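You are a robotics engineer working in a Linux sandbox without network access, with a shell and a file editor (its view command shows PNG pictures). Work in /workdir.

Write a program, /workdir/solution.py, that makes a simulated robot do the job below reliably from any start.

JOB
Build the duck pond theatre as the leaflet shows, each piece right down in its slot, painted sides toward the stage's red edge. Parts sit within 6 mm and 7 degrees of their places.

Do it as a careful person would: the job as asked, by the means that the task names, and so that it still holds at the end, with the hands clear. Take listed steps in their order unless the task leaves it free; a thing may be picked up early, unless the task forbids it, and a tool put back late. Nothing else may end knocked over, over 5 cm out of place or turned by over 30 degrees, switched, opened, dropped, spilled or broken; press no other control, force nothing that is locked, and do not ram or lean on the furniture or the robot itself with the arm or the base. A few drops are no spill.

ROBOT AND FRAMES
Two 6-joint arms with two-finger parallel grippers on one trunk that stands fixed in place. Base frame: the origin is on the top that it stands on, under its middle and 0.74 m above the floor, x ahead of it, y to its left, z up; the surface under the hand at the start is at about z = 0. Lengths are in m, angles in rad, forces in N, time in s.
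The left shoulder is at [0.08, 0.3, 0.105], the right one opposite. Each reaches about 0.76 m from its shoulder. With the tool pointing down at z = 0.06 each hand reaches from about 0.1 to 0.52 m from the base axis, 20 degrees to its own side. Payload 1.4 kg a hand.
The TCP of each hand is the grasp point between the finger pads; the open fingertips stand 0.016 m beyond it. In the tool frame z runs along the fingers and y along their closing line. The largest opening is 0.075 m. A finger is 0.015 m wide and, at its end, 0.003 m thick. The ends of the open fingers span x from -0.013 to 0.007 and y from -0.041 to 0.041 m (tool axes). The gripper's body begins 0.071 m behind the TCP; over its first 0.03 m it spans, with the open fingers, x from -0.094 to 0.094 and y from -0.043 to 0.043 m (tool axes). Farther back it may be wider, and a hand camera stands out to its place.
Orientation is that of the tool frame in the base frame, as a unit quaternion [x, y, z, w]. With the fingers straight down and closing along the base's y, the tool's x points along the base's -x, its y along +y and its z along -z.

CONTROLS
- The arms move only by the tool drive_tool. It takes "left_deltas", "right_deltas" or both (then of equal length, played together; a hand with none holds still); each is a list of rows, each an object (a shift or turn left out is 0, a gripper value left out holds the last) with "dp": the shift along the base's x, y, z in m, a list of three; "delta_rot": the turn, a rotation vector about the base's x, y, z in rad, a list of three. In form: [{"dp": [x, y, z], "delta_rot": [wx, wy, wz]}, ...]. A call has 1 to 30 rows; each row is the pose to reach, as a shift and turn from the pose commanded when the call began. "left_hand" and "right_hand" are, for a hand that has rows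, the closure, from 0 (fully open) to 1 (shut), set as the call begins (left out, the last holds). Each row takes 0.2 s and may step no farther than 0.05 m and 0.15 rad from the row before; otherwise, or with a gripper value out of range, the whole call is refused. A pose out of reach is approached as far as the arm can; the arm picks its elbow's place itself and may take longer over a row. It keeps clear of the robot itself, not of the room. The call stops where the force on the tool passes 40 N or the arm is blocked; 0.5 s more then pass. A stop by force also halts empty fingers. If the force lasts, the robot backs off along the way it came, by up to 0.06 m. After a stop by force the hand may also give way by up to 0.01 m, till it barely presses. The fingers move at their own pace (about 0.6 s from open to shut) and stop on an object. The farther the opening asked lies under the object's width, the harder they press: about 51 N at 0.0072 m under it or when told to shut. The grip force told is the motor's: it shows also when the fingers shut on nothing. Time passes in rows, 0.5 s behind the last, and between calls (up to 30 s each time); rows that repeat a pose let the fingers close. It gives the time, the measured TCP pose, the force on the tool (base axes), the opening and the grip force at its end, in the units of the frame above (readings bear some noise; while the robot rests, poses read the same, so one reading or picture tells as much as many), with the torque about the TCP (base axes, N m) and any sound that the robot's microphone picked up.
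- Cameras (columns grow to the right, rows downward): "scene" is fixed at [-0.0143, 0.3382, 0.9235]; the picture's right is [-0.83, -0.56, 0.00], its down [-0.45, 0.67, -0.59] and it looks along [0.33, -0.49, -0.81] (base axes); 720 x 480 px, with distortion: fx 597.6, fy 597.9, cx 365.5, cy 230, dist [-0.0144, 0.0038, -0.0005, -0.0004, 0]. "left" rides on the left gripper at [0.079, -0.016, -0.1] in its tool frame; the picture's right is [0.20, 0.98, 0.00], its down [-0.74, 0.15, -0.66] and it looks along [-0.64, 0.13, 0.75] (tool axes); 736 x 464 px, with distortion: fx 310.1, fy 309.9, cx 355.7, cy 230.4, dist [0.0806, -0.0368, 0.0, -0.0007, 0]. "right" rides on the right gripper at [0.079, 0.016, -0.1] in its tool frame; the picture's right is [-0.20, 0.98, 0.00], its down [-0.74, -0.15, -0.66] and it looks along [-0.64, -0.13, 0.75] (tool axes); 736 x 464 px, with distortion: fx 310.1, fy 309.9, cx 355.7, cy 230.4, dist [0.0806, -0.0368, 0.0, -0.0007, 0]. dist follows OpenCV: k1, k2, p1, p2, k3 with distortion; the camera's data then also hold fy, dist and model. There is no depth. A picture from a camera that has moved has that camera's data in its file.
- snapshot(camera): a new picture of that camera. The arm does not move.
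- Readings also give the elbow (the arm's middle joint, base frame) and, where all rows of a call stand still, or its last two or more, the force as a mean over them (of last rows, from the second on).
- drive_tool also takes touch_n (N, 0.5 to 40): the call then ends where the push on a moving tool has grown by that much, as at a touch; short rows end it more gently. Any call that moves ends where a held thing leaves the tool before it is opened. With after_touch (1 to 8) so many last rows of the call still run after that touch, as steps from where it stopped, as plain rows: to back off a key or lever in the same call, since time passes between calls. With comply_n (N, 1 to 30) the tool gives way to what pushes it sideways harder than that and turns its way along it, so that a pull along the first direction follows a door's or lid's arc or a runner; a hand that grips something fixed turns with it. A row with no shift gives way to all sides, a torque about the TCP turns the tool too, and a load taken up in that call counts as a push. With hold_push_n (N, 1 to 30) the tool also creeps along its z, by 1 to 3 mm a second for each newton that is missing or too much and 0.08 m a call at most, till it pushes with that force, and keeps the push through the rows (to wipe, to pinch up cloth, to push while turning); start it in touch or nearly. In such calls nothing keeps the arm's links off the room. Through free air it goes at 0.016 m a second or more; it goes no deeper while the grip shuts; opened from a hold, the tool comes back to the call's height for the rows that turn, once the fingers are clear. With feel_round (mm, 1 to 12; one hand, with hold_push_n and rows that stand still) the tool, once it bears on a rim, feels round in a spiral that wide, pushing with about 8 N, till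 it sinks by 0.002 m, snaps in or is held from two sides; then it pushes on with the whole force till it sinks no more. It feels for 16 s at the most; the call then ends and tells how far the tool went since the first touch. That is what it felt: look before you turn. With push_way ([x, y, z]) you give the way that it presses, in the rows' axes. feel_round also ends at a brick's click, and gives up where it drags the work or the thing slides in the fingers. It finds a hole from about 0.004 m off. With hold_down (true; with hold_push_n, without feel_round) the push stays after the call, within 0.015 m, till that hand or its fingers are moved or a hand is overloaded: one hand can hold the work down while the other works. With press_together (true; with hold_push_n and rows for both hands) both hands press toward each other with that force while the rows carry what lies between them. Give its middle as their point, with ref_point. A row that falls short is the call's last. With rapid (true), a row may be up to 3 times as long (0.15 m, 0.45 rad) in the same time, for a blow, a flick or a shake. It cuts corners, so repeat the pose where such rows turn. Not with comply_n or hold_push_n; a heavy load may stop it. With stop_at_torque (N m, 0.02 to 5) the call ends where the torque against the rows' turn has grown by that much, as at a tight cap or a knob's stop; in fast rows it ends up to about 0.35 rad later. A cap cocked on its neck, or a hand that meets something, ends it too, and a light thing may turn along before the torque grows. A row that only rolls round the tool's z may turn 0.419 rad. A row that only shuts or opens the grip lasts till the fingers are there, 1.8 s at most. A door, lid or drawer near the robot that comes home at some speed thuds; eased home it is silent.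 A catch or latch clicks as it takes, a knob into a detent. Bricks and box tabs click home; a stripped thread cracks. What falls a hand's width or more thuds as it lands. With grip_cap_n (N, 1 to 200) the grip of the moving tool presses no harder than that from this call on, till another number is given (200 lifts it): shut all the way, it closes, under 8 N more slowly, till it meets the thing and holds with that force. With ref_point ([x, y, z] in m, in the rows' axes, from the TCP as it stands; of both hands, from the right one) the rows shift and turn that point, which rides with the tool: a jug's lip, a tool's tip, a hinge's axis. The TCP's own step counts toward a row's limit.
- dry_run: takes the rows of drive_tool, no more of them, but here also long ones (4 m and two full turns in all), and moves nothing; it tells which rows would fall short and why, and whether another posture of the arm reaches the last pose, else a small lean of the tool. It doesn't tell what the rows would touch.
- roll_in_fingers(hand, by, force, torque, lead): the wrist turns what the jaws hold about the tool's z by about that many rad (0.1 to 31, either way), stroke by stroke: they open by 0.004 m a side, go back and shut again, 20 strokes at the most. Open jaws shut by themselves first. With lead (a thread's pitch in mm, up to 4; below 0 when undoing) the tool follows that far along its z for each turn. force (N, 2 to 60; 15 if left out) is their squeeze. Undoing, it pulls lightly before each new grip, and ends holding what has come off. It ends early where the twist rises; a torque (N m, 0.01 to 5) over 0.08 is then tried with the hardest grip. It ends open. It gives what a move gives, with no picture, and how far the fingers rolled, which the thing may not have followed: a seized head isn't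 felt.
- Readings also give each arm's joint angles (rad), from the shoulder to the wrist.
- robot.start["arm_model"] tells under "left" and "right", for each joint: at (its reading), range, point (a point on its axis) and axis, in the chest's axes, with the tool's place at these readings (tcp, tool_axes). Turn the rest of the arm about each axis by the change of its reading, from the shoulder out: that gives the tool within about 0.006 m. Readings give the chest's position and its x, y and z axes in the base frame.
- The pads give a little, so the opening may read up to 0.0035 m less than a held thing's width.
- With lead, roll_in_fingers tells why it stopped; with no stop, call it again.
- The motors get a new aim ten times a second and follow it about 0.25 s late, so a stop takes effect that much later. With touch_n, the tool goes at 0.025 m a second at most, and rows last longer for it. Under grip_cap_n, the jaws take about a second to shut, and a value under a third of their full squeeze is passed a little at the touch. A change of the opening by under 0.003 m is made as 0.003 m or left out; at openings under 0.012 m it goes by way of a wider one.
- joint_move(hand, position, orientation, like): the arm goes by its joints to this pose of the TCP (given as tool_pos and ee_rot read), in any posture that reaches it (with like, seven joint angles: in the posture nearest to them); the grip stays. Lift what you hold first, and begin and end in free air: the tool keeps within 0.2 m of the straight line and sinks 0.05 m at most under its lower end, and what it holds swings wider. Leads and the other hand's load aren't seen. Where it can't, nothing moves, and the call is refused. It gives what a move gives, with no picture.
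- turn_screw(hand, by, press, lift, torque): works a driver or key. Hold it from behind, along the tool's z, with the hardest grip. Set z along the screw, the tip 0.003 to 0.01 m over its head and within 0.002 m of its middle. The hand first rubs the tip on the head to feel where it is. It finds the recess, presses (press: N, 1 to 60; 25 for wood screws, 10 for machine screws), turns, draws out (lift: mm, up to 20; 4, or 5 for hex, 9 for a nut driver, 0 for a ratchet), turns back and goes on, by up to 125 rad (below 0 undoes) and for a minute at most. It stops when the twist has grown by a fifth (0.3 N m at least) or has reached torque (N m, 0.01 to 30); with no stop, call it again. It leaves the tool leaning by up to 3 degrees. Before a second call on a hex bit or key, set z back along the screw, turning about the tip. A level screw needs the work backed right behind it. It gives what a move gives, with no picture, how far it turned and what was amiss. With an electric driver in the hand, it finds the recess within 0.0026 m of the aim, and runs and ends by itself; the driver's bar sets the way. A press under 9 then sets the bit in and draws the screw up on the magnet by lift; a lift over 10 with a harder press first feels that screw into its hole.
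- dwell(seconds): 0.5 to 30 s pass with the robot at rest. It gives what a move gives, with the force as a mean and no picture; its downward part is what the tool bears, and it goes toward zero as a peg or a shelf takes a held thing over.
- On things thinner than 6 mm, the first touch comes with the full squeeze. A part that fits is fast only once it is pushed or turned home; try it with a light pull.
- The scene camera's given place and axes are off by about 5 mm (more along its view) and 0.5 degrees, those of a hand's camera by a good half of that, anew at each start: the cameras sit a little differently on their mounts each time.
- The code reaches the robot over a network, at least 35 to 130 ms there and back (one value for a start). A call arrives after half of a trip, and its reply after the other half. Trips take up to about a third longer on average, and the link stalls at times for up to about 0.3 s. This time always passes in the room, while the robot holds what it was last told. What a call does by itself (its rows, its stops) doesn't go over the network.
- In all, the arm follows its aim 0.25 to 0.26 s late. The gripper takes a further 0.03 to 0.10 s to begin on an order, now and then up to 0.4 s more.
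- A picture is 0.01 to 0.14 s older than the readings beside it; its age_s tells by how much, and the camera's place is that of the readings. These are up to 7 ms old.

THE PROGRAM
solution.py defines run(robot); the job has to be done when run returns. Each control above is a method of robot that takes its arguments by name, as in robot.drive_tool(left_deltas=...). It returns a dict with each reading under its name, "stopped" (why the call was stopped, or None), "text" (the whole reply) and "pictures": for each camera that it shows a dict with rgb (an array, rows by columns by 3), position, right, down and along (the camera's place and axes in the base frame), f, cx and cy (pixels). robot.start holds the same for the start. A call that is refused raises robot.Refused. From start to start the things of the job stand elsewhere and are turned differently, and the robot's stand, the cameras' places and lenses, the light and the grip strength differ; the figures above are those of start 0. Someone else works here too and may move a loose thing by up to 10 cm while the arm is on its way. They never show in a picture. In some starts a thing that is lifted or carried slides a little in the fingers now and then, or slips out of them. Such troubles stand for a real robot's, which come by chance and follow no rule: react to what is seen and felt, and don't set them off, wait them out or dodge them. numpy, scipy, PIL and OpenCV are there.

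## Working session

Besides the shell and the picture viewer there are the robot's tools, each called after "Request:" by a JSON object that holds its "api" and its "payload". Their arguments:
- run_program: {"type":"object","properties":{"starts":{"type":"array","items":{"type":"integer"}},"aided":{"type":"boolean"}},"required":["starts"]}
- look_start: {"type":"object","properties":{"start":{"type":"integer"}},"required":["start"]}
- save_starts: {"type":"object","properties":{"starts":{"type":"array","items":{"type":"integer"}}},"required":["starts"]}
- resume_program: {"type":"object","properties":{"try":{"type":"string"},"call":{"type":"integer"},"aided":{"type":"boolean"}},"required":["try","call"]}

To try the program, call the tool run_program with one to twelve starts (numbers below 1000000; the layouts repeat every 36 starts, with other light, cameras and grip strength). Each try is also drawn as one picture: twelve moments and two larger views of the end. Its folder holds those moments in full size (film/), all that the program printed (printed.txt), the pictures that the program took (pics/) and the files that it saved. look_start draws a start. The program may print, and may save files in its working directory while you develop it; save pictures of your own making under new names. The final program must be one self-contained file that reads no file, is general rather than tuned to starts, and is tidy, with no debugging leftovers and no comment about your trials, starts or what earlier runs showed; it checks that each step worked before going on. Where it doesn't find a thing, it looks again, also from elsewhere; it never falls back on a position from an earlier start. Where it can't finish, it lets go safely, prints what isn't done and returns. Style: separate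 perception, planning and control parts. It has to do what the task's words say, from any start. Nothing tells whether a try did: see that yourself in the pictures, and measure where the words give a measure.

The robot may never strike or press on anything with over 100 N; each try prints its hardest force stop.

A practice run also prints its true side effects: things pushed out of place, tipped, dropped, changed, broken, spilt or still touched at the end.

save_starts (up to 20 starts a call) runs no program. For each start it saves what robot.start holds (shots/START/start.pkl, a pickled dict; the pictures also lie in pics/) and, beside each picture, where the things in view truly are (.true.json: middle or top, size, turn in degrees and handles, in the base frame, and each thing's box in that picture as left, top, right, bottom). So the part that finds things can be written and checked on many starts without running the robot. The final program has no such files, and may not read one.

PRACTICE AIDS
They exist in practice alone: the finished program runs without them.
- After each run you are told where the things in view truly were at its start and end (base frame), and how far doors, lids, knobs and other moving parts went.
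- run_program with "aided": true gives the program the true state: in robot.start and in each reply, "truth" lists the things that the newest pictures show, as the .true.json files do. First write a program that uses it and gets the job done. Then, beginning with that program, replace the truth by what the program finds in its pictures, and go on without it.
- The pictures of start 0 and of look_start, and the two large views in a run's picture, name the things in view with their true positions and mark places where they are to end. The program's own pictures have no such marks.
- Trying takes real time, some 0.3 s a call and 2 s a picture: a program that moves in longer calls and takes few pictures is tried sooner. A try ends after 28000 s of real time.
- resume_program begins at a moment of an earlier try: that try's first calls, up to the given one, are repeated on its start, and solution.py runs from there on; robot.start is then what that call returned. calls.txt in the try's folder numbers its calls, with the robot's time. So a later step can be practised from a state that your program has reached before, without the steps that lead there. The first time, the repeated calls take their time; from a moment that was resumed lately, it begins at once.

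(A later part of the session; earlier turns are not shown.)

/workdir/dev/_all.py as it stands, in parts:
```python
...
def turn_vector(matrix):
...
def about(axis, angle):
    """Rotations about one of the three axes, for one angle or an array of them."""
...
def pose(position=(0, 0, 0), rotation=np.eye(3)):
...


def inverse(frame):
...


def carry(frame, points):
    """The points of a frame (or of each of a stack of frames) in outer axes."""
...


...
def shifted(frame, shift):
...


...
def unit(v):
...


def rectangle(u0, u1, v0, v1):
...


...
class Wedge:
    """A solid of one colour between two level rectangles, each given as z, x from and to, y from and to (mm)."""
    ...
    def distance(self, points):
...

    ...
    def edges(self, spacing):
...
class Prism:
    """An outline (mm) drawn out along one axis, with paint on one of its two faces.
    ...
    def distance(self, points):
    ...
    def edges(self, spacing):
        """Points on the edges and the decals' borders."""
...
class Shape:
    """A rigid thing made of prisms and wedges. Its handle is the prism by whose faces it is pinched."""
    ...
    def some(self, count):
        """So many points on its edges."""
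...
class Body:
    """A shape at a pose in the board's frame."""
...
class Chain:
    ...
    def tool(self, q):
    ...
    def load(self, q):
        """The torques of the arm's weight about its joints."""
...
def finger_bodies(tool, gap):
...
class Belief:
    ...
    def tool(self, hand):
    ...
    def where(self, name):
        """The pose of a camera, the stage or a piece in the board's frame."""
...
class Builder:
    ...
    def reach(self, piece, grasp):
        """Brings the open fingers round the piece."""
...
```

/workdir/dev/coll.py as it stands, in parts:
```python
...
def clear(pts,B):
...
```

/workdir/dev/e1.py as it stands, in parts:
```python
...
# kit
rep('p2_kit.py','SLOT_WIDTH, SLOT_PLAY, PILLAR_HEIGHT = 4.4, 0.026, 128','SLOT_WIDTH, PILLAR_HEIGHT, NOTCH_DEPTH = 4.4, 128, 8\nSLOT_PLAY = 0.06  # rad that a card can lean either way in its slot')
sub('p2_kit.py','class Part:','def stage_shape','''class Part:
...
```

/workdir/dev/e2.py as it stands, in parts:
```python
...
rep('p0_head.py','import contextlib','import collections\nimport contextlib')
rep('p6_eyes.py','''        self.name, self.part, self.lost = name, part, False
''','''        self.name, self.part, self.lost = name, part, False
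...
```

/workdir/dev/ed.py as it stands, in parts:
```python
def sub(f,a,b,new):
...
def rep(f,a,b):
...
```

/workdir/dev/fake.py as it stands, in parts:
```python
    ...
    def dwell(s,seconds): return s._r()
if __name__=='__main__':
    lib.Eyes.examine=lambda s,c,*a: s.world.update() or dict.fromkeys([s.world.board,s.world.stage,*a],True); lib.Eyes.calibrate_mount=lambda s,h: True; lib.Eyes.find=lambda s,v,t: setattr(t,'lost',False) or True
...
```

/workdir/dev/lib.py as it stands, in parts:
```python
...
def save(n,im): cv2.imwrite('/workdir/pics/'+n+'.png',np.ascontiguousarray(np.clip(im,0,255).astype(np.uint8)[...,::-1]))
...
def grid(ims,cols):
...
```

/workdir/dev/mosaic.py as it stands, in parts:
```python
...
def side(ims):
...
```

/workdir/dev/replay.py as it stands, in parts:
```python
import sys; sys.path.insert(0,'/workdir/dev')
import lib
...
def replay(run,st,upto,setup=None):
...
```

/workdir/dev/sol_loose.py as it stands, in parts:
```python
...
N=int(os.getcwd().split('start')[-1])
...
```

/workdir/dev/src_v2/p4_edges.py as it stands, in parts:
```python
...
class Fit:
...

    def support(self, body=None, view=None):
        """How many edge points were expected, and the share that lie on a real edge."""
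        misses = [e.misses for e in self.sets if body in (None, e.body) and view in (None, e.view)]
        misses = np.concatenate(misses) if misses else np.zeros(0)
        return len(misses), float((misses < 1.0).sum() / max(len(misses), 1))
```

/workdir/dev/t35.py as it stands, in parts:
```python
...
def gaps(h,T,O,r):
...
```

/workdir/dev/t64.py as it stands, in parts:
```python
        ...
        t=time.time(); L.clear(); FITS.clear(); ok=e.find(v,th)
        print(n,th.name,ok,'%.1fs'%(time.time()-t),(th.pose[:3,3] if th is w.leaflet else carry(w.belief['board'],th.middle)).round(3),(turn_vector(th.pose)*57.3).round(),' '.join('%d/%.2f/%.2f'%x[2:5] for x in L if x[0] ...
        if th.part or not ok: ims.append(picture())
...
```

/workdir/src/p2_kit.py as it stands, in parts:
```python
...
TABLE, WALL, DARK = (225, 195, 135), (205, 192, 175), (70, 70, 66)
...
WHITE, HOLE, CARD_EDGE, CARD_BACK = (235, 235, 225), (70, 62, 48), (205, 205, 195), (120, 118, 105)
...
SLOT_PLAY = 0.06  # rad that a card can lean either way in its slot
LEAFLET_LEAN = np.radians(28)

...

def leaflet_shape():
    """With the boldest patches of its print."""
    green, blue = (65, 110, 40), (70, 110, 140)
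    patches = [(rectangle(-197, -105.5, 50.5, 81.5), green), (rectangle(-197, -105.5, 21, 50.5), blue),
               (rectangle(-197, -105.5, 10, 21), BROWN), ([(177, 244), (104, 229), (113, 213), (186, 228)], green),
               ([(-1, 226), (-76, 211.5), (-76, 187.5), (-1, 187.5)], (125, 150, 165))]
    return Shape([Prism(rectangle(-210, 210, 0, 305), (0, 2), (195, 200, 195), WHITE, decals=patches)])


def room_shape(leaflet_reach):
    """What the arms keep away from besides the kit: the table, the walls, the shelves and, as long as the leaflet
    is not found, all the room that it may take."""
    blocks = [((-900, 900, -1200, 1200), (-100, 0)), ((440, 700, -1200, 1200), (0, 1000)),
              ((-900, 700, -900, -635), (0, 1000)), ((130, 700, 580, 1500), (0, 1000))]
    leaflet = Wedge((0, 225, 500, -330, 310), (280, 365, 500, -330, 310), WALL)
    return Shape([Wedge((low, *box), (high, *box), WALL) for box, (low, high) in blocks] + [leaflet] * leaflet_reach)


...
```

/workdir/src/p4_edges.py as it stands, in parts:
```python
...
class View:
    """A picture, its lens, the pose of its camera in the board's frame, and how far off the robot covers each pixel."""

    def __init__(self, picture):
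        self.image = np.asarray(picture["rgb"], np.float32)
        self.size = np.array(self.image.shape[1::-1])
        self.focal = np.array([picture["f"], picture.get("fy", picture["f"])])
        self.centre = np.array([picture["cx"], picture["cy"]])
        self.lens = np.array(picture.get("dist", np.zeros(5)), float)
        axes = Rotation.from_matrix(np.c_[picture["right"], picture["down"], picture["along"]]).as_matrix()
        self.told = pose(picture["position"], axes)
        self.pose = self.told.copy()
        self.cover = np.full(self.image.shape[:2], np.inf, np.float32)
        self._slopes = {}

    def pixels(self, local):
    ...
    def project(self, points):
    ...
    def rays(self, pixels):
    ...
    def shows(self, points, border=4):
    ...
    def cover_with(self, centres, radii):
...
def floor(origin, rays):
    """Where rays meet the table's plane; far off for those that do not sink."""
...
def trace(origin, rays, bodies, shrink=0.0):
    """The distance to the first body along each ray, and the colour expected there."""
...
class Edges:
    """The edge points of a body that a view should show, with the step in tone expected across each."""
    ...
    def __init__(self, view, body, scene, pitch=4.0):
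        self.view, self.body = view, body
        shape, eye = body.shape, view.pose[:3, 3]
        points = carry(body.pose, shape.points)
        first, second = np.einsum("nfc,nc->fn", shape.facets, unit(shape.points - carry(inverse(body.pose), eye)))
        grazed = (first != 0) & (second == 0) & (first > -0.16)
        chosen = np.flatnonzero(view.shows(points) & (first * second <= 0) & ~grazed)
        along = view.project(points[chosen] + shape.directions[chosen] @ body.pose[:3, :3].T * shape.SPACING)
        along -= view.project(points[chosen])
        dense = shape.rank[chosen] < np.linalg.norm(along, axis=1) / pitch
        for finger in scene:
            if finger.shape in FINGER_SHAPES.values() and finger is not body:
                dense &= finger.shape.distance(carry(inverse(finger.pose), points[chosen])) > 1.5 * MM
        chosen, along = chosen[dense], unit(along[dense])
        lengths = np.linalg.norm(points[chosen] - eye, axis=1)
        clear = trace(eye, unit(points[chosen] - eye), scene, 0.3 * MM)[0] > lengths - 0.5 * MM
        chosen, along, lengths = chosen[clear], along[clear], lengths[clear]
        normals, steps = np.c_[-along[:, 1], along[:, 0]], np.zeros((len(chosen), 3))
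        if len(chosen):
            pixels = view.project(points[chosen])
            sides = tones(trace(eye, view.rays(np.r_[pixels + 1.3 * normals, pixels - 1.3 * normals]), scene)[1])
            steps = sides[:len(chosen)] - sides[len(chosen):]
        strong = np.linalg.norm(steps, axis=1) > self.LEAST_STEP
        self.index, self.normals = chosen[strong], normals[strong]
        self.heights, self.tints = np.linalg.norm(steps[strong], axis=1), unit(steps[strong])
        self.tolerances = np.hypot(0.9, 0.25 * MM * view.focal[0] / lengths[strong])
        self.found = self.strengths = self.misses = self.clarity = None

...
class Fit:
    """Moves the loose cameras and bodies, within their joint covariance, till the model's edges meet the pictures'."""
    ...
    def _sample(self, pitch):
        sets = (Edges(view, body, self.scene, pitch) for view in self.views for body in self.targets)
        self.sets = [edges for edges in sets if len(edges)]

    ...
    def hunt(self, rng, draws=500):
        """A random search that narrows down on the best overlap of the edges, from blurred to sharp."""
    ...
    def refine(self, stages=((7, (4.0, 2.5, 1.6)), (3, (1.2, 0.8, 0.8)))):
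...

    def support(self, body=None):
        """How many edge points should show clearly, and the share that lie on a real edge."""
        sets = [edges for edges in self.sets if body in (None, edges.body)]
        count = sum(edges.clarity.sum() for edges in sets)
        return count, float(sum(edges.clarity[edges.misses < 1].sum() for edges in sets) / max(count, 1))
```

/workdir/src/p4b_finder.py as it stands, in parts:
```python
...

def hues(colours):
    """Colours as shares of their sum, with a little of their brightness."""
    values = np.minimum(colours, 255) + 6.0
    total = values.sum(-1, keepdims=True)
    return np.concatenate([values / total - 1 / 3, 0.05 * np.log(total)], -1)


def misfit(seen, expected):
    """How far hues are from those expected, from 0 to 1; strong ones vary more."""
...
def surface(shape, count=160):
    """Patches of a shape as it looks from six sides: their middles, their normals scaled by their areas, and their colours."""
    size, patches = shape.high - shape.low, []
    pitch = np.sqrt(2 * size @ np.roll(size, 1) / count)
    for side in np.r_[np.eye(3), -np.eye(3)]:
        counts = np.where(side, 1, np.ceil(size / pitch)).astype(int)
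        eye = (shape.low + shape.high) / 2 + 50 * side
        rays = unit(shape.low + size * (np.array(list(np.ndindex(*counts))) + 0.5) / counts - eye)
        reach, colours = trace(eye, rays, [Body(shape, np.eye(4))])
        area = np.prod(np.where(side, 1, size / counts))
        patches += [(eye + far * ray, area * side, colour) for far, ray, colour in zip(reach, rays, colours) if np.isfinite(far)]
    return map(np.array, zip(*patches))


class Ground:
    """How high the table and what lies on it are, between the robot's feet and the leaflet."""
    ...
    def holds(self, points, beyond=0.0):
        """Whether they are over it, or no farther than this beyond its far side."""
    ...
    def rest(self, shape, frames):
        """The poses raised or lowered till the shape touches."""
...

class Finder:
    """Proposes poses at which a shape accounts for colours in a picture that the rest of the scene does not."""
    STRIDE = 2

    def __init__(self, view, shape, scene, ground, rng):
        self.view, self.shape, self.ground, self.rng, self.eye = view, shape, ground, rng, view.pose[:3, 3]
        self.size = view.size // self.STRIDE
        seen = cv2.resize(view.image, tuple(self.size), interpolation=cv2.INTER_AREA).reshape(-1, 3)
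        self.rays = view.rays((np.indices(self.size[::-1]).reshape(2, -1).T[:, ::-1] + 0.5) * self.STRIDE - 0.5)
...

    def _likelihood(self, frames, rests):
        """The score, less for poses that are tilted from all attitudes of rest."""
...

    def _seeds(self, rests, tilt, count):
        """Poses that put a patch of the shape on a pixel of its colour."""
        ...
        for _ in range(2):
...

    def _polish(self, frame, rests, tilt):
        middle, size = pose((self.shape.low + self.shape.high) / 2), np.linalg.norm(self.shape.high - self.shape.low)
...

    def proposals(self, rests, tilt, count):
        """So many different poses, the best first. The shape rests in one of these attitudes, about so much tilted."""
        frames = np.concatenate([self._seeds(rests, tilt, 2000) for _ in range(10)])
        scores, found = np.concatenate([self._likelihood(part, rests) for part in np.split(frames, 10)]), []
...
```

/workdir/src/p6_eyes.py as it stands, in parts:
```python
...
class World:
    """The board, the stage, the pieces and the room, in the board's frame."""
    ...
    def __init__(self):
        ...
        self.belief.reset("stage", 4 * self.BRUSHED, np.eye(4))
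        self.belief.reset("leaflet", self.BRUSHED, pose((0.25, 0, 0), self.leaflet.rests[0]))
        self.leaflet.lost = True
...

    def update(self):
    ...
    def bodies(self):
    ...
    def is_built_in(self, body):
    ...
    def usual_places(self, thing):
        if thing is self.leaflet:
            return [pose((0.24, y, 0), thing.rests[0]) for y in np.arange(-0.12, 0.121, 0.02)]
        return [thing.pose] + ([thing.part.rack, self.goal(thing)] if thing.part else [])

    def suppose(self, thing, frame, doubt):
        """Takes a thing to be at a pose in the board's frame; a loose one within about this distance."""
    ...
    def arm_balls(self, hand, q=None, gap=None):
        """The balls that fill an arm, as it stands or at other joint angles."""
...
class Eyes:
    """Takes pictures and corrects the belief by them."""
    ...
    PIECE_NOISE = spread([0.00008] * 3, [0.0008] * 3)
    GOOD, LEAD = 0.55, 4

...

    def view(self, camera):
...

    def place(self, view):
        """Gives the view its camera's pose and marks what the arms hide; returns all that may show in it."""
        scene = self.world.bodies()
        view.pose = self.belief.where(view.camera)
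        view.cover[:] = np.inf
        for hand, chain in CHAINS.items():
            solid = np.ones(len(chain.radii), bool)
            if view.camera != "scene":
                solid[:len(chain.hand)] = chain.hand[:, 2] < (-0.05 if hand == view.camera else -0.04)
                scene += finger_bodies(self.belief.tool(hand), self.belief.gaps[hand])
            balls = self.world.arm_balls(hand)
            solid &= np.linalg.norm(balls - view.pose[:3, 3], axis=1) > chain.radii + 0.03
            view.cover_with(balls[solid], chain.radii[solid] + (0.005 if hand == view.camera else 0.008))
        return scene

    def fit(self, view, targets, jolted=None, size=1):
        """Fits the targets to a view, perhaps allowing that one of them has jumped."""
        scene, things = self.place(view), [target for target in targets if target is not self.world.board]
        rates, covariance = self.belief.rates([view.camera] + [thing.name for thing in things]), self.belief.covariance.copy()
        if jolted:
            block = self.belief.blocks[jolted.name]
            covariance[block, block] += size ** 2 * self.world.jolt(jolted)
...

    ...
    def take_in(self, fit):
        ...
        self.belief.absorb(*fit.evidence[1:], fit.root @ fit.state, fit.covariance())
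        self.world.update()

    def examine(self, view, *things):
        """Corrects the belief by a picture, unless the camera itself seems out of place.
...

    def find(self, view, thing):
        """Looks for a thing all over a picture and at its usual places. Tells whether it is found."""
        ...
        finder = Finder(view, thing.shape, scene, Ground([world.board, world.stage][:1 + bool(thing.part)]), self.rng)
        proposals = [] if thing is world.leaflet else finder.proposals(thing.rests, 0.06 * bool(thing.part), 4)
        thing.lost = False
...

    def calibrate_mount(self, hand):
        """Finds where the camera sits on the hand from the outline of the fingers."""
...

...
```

View /workdir/pics/a.png

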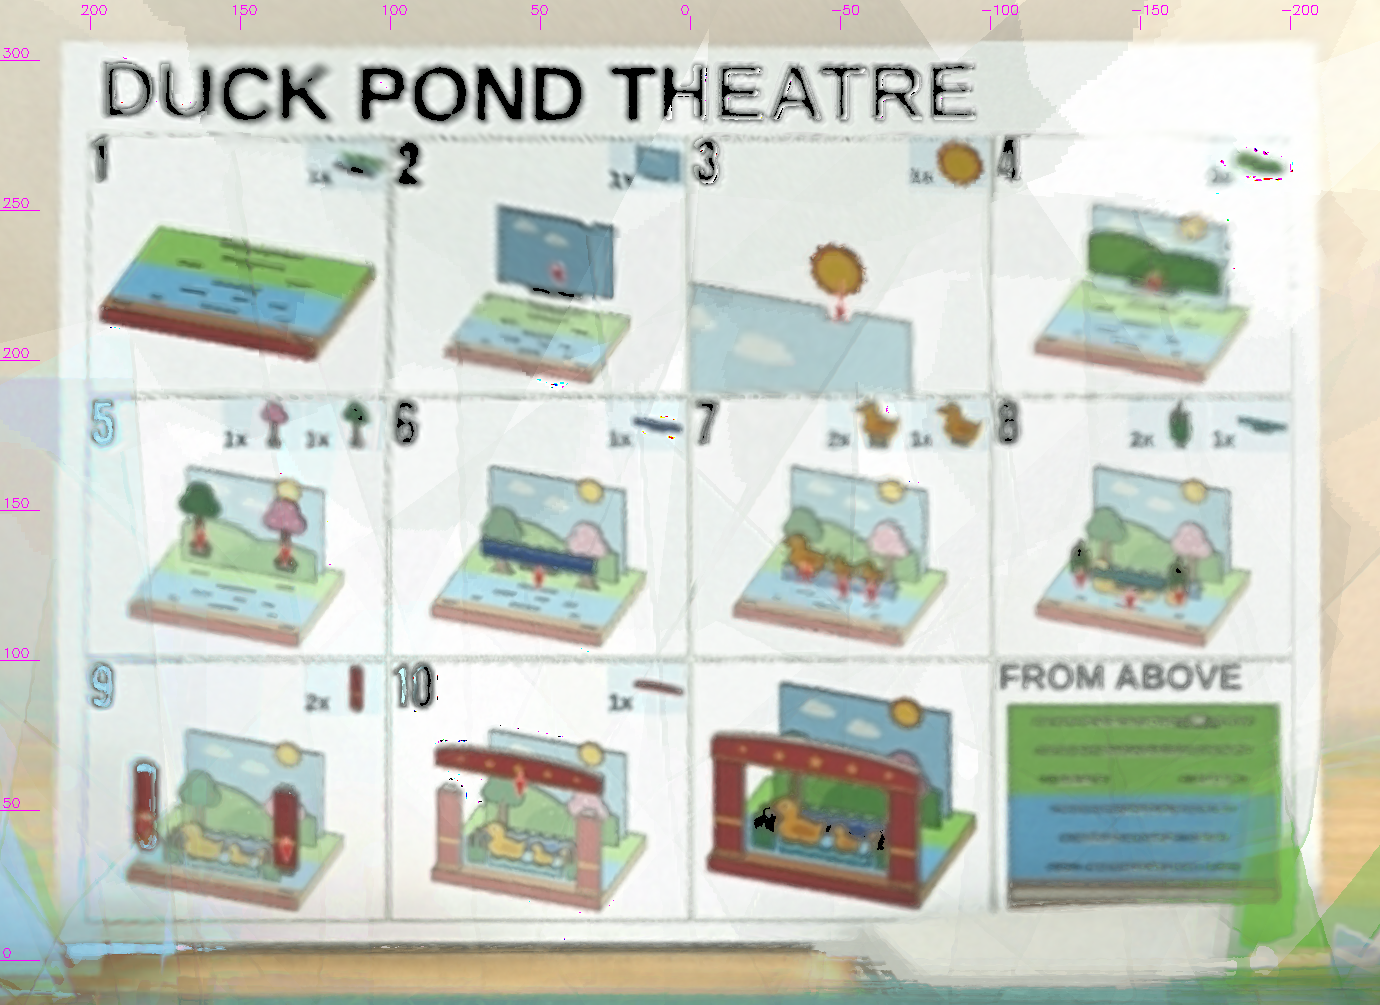

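```bash
cd /workdir; cat > /tmp/e.py <<'EOF'
import sys; sys.path.insert(0,'/workdir/dev')
from ed import *
import numpy as np
P=lambda *px:[(round(230-x/3,1),round(320-y/3,1)) for x,y in px]
print(P((161,226),(375,266),(374,283),(317,361),(100,320),(102,303)),P((131,266),(349,303),(319,338),(102,303)),P((692,282),(912,322),(912,394),(692,394)),P((497,205),(615,227),(613,299),(499,278)),P((711,733),(790,735),(860,748),(920,772),(919,907),(708,871)))
rep('p2_kit.py','np.radians(28)','np.radians(30)')
sub('p2_kit.py','def leaflet_shape','def room_shape','''def leaflet_shape():
    """With the boldest patches of its print. Its origin is where the plane of its face meets the table."""
    green, blue, red = (85, 130, 55), (75, 120, 150), (110, 50, 50)
    patches = [(rectangle(-196.7, -105.7, 55.3, 85.7), green), (rectangle(-196.7, -105.7, 26, 55.3), blue),
               ([(176.3, 244.7), (105, 231.3), (113.7, 219), (186.3, 231.3)], green),
               ([(186.3, 231.3), (113.7, 219), (123.7, 207.3), (196, 219)], blue),
               ([(196, 219), (123.7, 207.3), (124.3, 199.7), (196.7, 213.3)], red),
               ([(64.3, 251.7), (25, 244.3), (25.7, 220.3), (63.7, 227.3)], blue),
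               ([(-0.7, 226), (-74, 212.7), (-74, 188.7), (-0.7, 188.7)], (135, 165, 180)),
               ([(-7, 75.7), (-33.3, 75), (-56.7, 70.7), (-76.7, 62.7), (-76.3, 17.7), (-6, 29.7)], red)]
    return Shape([Prism(rectangle(-210, 210, 6, 306), (0, 10), (200, 205, 200), WHITE, decals=patches)])


''')
rep('p6_eyes.py','pose((0.25, 0, 0), self.leaflet.rests[0])','pose((0.24, 0, 0), self.leaflet.rests[0])')
rep('p6_eyes.py','pose((0.24, y, 0), thing.rests[0])','pose((0.235, y, 0), thing.rests[0])')
rep('p2_kit.py','Wedge((0, 225, 500, -330, 310), (280, 365, 500, -330, 310), WALL)','Wedge((0, 220, 500, -330, 310), (280, 370, 500, -330, 310), WALL)')
f='p4_edges.py'
rep(f,'''        self._slopes = {}
''','''        self.fingers, self._slopes = [], {}
''')
rep(f,'''and how far off the robot covers each pixel."""''','''how far off the robot covers each pixel,
    and the fingers as they stood."""''')
rep(f,'''        for finger in scene:
            if finger.shape in FINGER_SHAPES.values() and finger is not body:
                dense &= finger.shape.distance(carry(inverse(finger.pose), points[chosen])) > 1.5 * MM
''','''        for finger in view.fingers:
            dense &= finger.shape.distance(carry(inverse(finger.pose), points[chosen])) > 1.5 * MM
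''')
rep(f,'Edges(view, body, self.scene, pitch)','Edges(view, body, self.scene + view.fingers, pitch)')
rep(f,'''    def support(self, body=None):''','''    def support(self, body=None, view=None):''')
rep(f,'if body in (None, edges.body)]','if body in (None, edges.body) and view in (None, edges.view)]')
f='p6_eyes.py'
sub(f,'    def place(self, view):','    def fit(self','''    def place(self, view):
        """Gives the view its camera's pose and marks what the arms hide."""
        view.pose, view.fingers = self.belief.where(view.camera), []
        view.cover[:] = np.inf
        for hand, chain in CHAINS.items():
            solid = np.ones(len(chain.radii), bool)
            if view.camera != "scene":
                solid[:len(chain.hand)] = chain.hand[:, 2] < (-0.05 if hand == view.camera else -0.04)
                view.fingers += finger_bodies(self.belief.tool(hand), self.belief.gaps[hand])
            balls = self.world.arm_balls(hand)
            solid &= np.linalg.norm(balls - view.pose[:3, 3], axis=1) > chain.radii + 0.03
            view.cover_with(balls[solid], chain.radii[solid] + (0.005 if hand == view.camera else 0.008))

''')
rep(f,'''        scene, things = self.place(view), [target''','''        self.place(view)
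        scene, things = self.world.bodies(), [target''')
rep(f,'''        self.world.update()
        return sight
''','''        self.place(view)
        self.world.update()
        return sight
''')
sub(f,'    def find(self, view, thing):','    def calibrate_mount','''    def find(self, views, thing):
        """Looks for a thing all over some pictures and at its usual places. Tells in how many of them it is plain."""
        world, last, best = self.world, thing.pose, (self.LEAD, None)
        thing.lost = True
        scene = [body for body in world.bodies() if not (thing is world.stage and world.is_built_in(body))]
        places = world.usual_places(thing)
        if thing is not world.leaflet:
            finder = Finder(views, thing.shape, scene, Ground([world.board, world.stage][:1 + bool(thing.part)]), self.rng)
            places += finder.proposals(thing.rests, 0.06 * bool(thing.part), 4)
        for frame, doubt in itertools.product(places, (0.003, 0.007)):
            world.suppose(thing, frame, doubt)
            rates = self.belief.rates([thing.name])
            fit = Fit(views, [thing], scene + [thing], [thing], rates @ self.belief.covariance @ rates.T + self.PIECE_NOISE)
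            fit.hunt(self.rng)
            count, share = fit.refine().support()
            colours = 1 if thing is world.leaflet else finder.score(thing.pose[None])[0]
            SAY("proposal", thing.name, count, share, colours, thing.middle * 1000, turn_vector(thing.pose) * 57.3)
            best = max(best, (count * (share - self.FAIR) * np.clip(colours / 0.2, 0, 1), thing.pose, fit), key=lambda option: option[0])
        thing.lost = best[1] is None
        world.suppose(thing, last if thing.lost else best[1], 0.002)
        return 0 if thing.lost else sum(count * (share - self.GOOD) > self.LEAD for count, share in (best[2].support(view=view) for view in views))

''')
rep(f,'    GOOD, LEAD = 0.55, 4','    FAIR, GOOD, LEAD = 0.45, 0.55, 4')
f='p4b_finder.py'
rep(f,'0.05 * np.log(total)','BRIGHT * np.log(total)')
rep(f,'def hues(colours):','BRIGHT=0.1\n\n\ndef hues(colours):')
rep(f,'''their middles, their normals scaled by their areas, and their colours."""''','''their middles, their normals scaled by their areas, and their
    colours in full light."""''')
rep(f,'''[(eye + far * ray, area * side, colour) for far, ray, colour in zip(reach, rays, colours) if np.isfinite(far)]''',
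 '''[(eye + far * ray, area * side, colour) for far, ray, colour in zip(reach, rays, colours / lit(side[None], UP)) if np.isfinite(far)]''')
sub(f,'class Finder:','    def _likelihood','''class Clues:
    """For each pixel of a view and each colour of a palette, how much better that colour accounts for the pixel
    than the known scene does."""
    STRIDE = 2

    def __init__(self, view, palette, scene, ground):
        self.view, self.eye, self.size = view, view.pose[:3, 3], view.size // self.STRIDE
        seen = cv2.resize(view.image, tuple(self.size), interpolation=cv2.INTER_AREA).reshape(-1, 3)
        self.rays = view.rays((np.indices(self.size[::-1]).reshape(2, -1).T[:, ::-1] + 0.5) * self.STRIDE - 0.5)
        self.reach, expected = trace(self.eye, self.rays, scene + view.fingers)
        shown = np.isinf(view.cover[::self.STRIDE, ::self.STRIDE].ravel()) & ground.holds(floor(self.eye, self.rays), 0.15)
        known = shown & np.isfinite(self.reach) & (seen.max(1) < 250)
        ratios = np.r_[seen[known] / expected[known], [(1, 1, 1)]]
        tint = np.median(ratios / ratios.mean(1, keepdims=True), 0) * np.median(ratios)
        self.gains = shown * (self._unexplained(seen, expected, tint, shown) - misfit(hues(seen), hues(palette * tint)[:, None]))

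    def _unexplained(self, seen, expected, tint, shown):
        """How far each pixel is from any blend of the colours that the scene should have there or next to it.
        Large areas are taken to have the colour that most of them shows."""
        palette, kinds = np.unique(expected.round(-1), axis=0, return_inverse=True)
        areas = [seen[shown & (kinds == kind)] for kind in range(len(palette))]
        usual = hues(np.array([np.median(area, 0) if len(area) > 1500 else colour * tint for area, colour in zip(areas, palette)]))
        low, high = (spread_out(usual[kinds].reshape(*self.size[::-1], 4), np.ones((3, 3))).reshape(-1, 4) for spread_out in (cv2.erode, cv2.dilate))
        return misfit(hues(seen), np.clip(hues(seen), low, high))

    def weigh(self, points, areas, kinds):
        """For stacks of patches, the gain of each stack and the area that it should show."""
        offsets = points - self.eye
        lengths = np.linalg.norm(offsets, axis=2)
        cells = (self.view.pixels(offsets @ self.view.pose[:3, :3]) + 0.5) // self.STRIDE
        inside = ((cells >= 0) & (cells < self.size)).all(2)
        index = np.where(inside, cells @ (1, self.size[0]), 0).astype(int)
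        facing = np.maximum(-(areas * offsets).sum(2) / lengths, 0) * inside * (lengths < self.reach[index] + 0.004)
        return (facing * self.gains[kinds, index]).sum(1), facing.sum(1)


class Finder:
    """Proposes poses at which a shape accounts for colours in some pictures that the rest of the scene does not."""

    def __init__(self, views, shape, scene, ground, rng):
        self.shape, self.ground, self.rng = shape, ground, rng
        self.points, self.areas, colours = surface(shape)
        palette, self.kinds = np.unique(colours.round(-1), axis=0, return_inverse=True)
        self.shaded = len(palette)
        self.clues = [Clues(view, np.r_[palette, SIDE_LIGHT * palette], scene, ground) for view in views]

    def score(self, frames):
        """For a stack of poses, about what share of the shape accounts for something."""
        points, areas = carry(frames, self.points), carry(pose(rotation=frames[:, :3, :3]), self.areas)
        kinds = self.kinds + self.shaded * (unit(areas)[..., 2] < 0.5)
        gain, area = np.sum([clues.weigh(points, areas, kinds) for clues in self.clues], 0)
        return gain / (area + 0.1 * len(self.clues) * np.abs(self.areas).sum()) * self.ground.holds(frames[:, :3, 3])

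''')
sub(f,'    def _seeds','    def _polish','''    def _seeds(self, clues, rests, tilt, count):
        """Poses that put a patch of the shape on a pixel of its colour."""
        odds = np.maximum(clues.gains.reshape(2, self.shaded, -1).max(0), 0) ** 2 * np.bincount(self.kinds)[:, None] + 1e-12
        kinds, pixels = np.unravel_index(self.rng.choice(odds.size, count, p=odds.ravel() / odds.sum()), odds.shape)
        patches = np.argmax((self.kinds == kinds[:, None]) * self.rng.random((count, len(self.kinds))), 1)
        tilts = Rotation.from_rotvec(tilt * self.rng.standard_t(2, (count, 3))).as_matrix()
        frames = pose(rotation=about(2, self.rng.uniform(-np.pi, np.pi, count)) @ tilts @ self.rng.choice(rests, count))
        for _ in range(2):
            spots = carry(frames, self.points[patches, None])[:, 0]
            hits = clues.eye + (floor(clues.eye, clues.rays[pixels]) - clues.eye) * (1 - spots[:, 2:] / clues.eye[2])
            frames = self.ground.rest(self.shape, shifted(frames, hits - spots))
        return frames

''')
rep(f,'[self._seeds(rests, tilt, 2000) for _ in range(10)]','[self._seeds(clues, rests, tilt, 2000) for clues in np.resize(self.clues, 10)]')
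EOF
python3 /tmp/e.py; cat > dev/t72.py <<'EOF'
from replay import *
import copyreg
def cached(run,st,upto):
    fn='/tmp/rv_%d_%d_%d.pkl'%(run,st,upto)
    if not os.path.exists(fn):
        w,e,V=replay(run,st,upto)
        out={}
        for n,v in V.items():
            d=dict(v.__dict__); d['image']=v.image.astype(np.uint8); d['_slopes']={}; d['fingers']=[(1 if f.shape is FINGER_SHAPES[1] else -1,f.pose) for f in v.fingers]; d.pop('scene'); d.pop('sight'); out[n]=d
        pickle.dump((w.belief.__dict__,out),open(fn,'wb'))
    be,out=pickle.load(open(fn,'rb')); w=World(); w.belief.__dict__.update(be); w.update(); V={}
    for n,d in out.items():
        v=V[n]=View.__new__(View); v.__dict__.update(d); v.image=v.image.astype(np.float32); v.fingers=[Body(FINGER_SHAPES[s],p) for s,p in d['fingers']]
    return w,Eyes(None,w),V
L=[]; F=[]
lib.SAY=lambda *a:L.append(a)
_p=Finder.proposals
def spy(s,*a):
    r=_p(s,*a); F[:]=[(s,r)]; return r
Finder.proposals=spy
def picture():
    s,r=F[-1]; out=[]
    for c in s.clues:
        im=np.clip(c.view.image,0,255).astype(np.uint8).copy()
        for f,col in list(zip(r,((255,0,255),(0,255,255),(255,255,0),(0,0,255))))[::-1]:
            for p in c.view.project(carry(f,s.shape.some(200))): cv2.circle(im,tuple(np.round(p).astype(int)),0,col,-1)
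        g=c.gains.max(0).reshape(c.size[::-1]); g=cv2.resize(np.dstack([np.clip(g*400,0,255)]*3),im.shape[1::-1],interpolation=0).astype(np.uint8)
        out.append(np.hstack([im[::-1,::-1],g[::-1,::-1]]))
    return grid(out[:4],1)
def tryfind(e,views,th,tag=''):
    t=time.time(); L.clear(); k=e.find(views,th); P=sorted([x for x in L if x[0]=='proposal'],key=lambda x:-x[2]*(x[3]-.45))
    print(tag,th.name,k,'%.0fs'%(time.time()-t),((th.pose[:3,3] if th.name=='leaflet' else th.middle)*1000).round(1),(turn_vector(th.pose)*57.3).round(),' '.join('%d/%.2f/%.2f'%x[2:5] for x in P if x[3]>0.25)[:110],flush=True); return k
if __name__=='__main__':
  for st in map(int,sys.argv[1:]):
    w,e,V=cached(19,st,45); N=sorted(V); print(st,N)
    for use in (N[:1],N[:7]): tryfind(e,[V[n] for n in use],w.leaflet,use)
    a=w.pieces['arch']
    for use in (N[:1],N[:7],N[:1]+N[7:9]):
        w.suppose(a,a.part.rack,.002); tryfind(e,[V[n] for n in use],a,use)
    save('a%d'%st,picture())
EOF
(python3 dev/t72.py 82 15 > /tmp/o1 2>&1 &) ; python3 dev/t72.py 6 16; sleep 5; cat /tmp/o1
```

```text
[(176.3, 244.7), (105.0, 231.3), (105.3, 225.7), (124.3, 199.7), (196.7, 213.3), (196.0, 219.0)] [(186.3, 231.3), (113.7, 219.0), (123.7, 207.3), (196.0, 219.0)] [(-0.7, 226.0), (-74.0, 212.7), (-74.0, 188.7), (-0.7, 188.7)] [(64.3, 251.7), (25.0, 244.3), (25.7, 220.3), (63.7, 227.3)] [(-7.0, 75.7), (-33.3, 75.0), (-56.7, 70.7), (-76.7, 62.7), (-76.3, 17.7), (-6.0, 29.7)]
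6 [10, 12, 16, 18, 21, 25, 27, 30, 34, 36, 39, 42, 44]
[10] leaflet 1 1s [242.5   0.    0. ] [ 0. 30. -0.] 343/0.73/1.00 343/0.73/1.00 343/0.73/1.00 343/0.73/1.00 343/0.72/1.00 343/0.72/1.00 343/0.72/1.00 341/0.48/1.0
[10, 12, 16, 18, 21, 25, 27] leaflet 4 7s [242.2   0.1   0.2] [-0. 30.  0.] 1727/0.66/1.00 1727/0.65/1.00 1727/0.65/1.00 1727/0.65/1.00 1727/0.65/1.00 1727/0.65/1.00 1671/0.48/1.00 1699/
[10] arch 1 2s [215.9  53.4  25.2] [  5.   5. 179.] 54/0.86/0.16 61/0.80/0.16 42/0.94/0.13 36/0.95/0.13 87/0.57/0.06 39/0.57/0.12 37/0.54/0.12 60/0.48/0.13
[10, 12, 16, 18, 21, 25, 27] arch 5 9s [232.6  36.6   9.4] [-132.   -1. -119.] 396/0.71/0.11 370/0.70/0.10 344/0.50/0.13 490/0.48/0.11 392/0.42/0.09
[10, 30, 34] arch 0 5s [162.    0.   28.6] [0. 0. 0.] 116/0.48/-0.00 25/0.58/0.02 31/0.54/0.02
16 [11, 13, 17, 19, 22, 27, 30, 33, 35, 37, 40, 44]
[11] leaflet 1 1s [230.7 -84.2  -0. ] [-1. 30.  2.] 314/0.81/1.00 315/0.80/1.00 315/0.80/1.00 314/0.80/1.00 316/0.80/1.00 316/0.80/1.00 315/0.80/1.00 315/0.80/1.0
[11, 13, 17, 19, 22, 27, 30] leaflet 5 6s [230.5 -84.    0.1] [-1. 30.  3.] 1204/0.71/1.00 1202/0.71/1.00 1203/0.71/1.00 1202/0.71/1.00 1201/0.71/1.00 1201/0.71/1.00 1203/0.71/1.00 1203/
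[11] arch 1 2s [188.7 -12.   35.3] [1. 1. 3.] 162/0.75/0.31 163/0.75/0.30 163/0.75/0.30 163/0.74/0.30 163/0.74/0.31 164/0.73/0.31 21/0.32/0.17
[11, 13, 17, 19, 22, 27, 30] arch 7 9s [193.8 -15.8  28.9] [0. 2. 2.] 1436/0.90/0.38 1436/0.90/0.38 1437/0.90/0.38 1437/0.90/0.38 1436/0.90/0.38 1436/0.90/0.38 1436/0.90/0.38 1437/
[11, 33, 35] arch 3 5s [193.9 -16.   29.3] [-0.  1.  2.] 941/0.95/0.36 941/0.94/0.36 941/0.94/0.36 941/0.94/0.36 941/0.94/0.36 941/0.94/0.36 849/0.62/0.23 731/0.65/0.2
82 [10, 12, 16, 18, 21, 25, 27, 30, 33, 35, 39, 43]
[10] leaflet 1 1s [242.5  -0.2  -0. ] [-0. 30.  0.] 331/0.80/1.00 331/0.80/1.00 331/0.80/1.00 331/0.80/1.00 331/0.80/1.00 331/0.80/1.00 331/0.79/1.00 329/0.54/1.0
[10, 12, 16, 18, 21, 25, 27] leaflet 7 7s [242.7   0.2   0.1] [-0. 30.  0.] 1590/0.78/1.00 1587/0.78/1.00 1587/0.78/1.00 1587/0.78/1.00 1589/0.78/1.00 1588/0.78/1.00 1587/0.78/1.00 1588/
[10] arch 1 2s [274.3 193.2  31.6] [-61. -70. -66.] 24/0.84/0.17 27/0.79/0.17 42/0.63/0.16 41/0.43/0.32 42/0.34/0.32 57/0.30/0.00
[10, 12, 16, 18, 21, 25, 27] arch 0 9s [162.    0.   28.6] [0. 0. 0.] 99/0.85/0.01 51/0.95/0.01 57/0.62/0.04 62/0.57/0.04 36/0.53/0.02 47/0.46/0.03 27/0.44/0.00 32/0.26/0.01
[10, 30, 33] arch 0 5s [162.    0.   28.6] [0. 0. 0.] 2/1.00/0.04 1/1.00/0.03 1/1.00/0.03 105/0.26/0.02
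15 [11, 13, 17, 19, 22, 26, 28, 31, 33, 35, 38, 40]
[11] leaflet 1 1s [243.  -0.   0.] [ 0. 30. -0.] 292/0.80/1.00 292/0.80/1.00 292/0.80/1.00 292/0.80/1.00 292/0.79/1.00 292/0.79/1.00 292/0.78/1.00 286/0.77/1.0
[11, 13, 17, 19, 22, 26, 28] leaflet 7 7s [242.4   0.1   0.2] [-0. 30. -0.] 1582/0.75/1.00 1582/0.75/1.00 1582/0.75/1.00 1583/0.75/1.00 1581/0.75/1.00 1582/0.75/1.00 1581/0.75/1.00 1545/
[11] arch 1 2s [ 220.1 -128.    22.5] [-1. -3. -2.] 118/0.92/0.16 117/0.91/0.16 122/0.71/0.13 90/0.79/0.17 127/0.68/0.07 92/0.77/0.10 69/0.65/0.14 70/0.43/-0.61
[11, 13, 17, 19, 22, 26, 28] arch 7 9s [ 220.3 -128.4   20.4] [-0.  1. -2.] 850/0.86/0.26 840/0.85/0.26 834/0.86/0.26 844/0.85/0.26 844/0.85/0.26 844/0.85/0.26 837/0.85/0.26 843/0.85/0.2
[11, 31, 33] arch 3 5s [ 220.7 -128.5   20.6] [-0.  0. -2.] 610/0.90/0.23 609/0.90/0.23 609/0.90/0.23 595/0.89/0.22 331/0.71/0.09 409/0.55/-0.54 363/0.51/0.07
```

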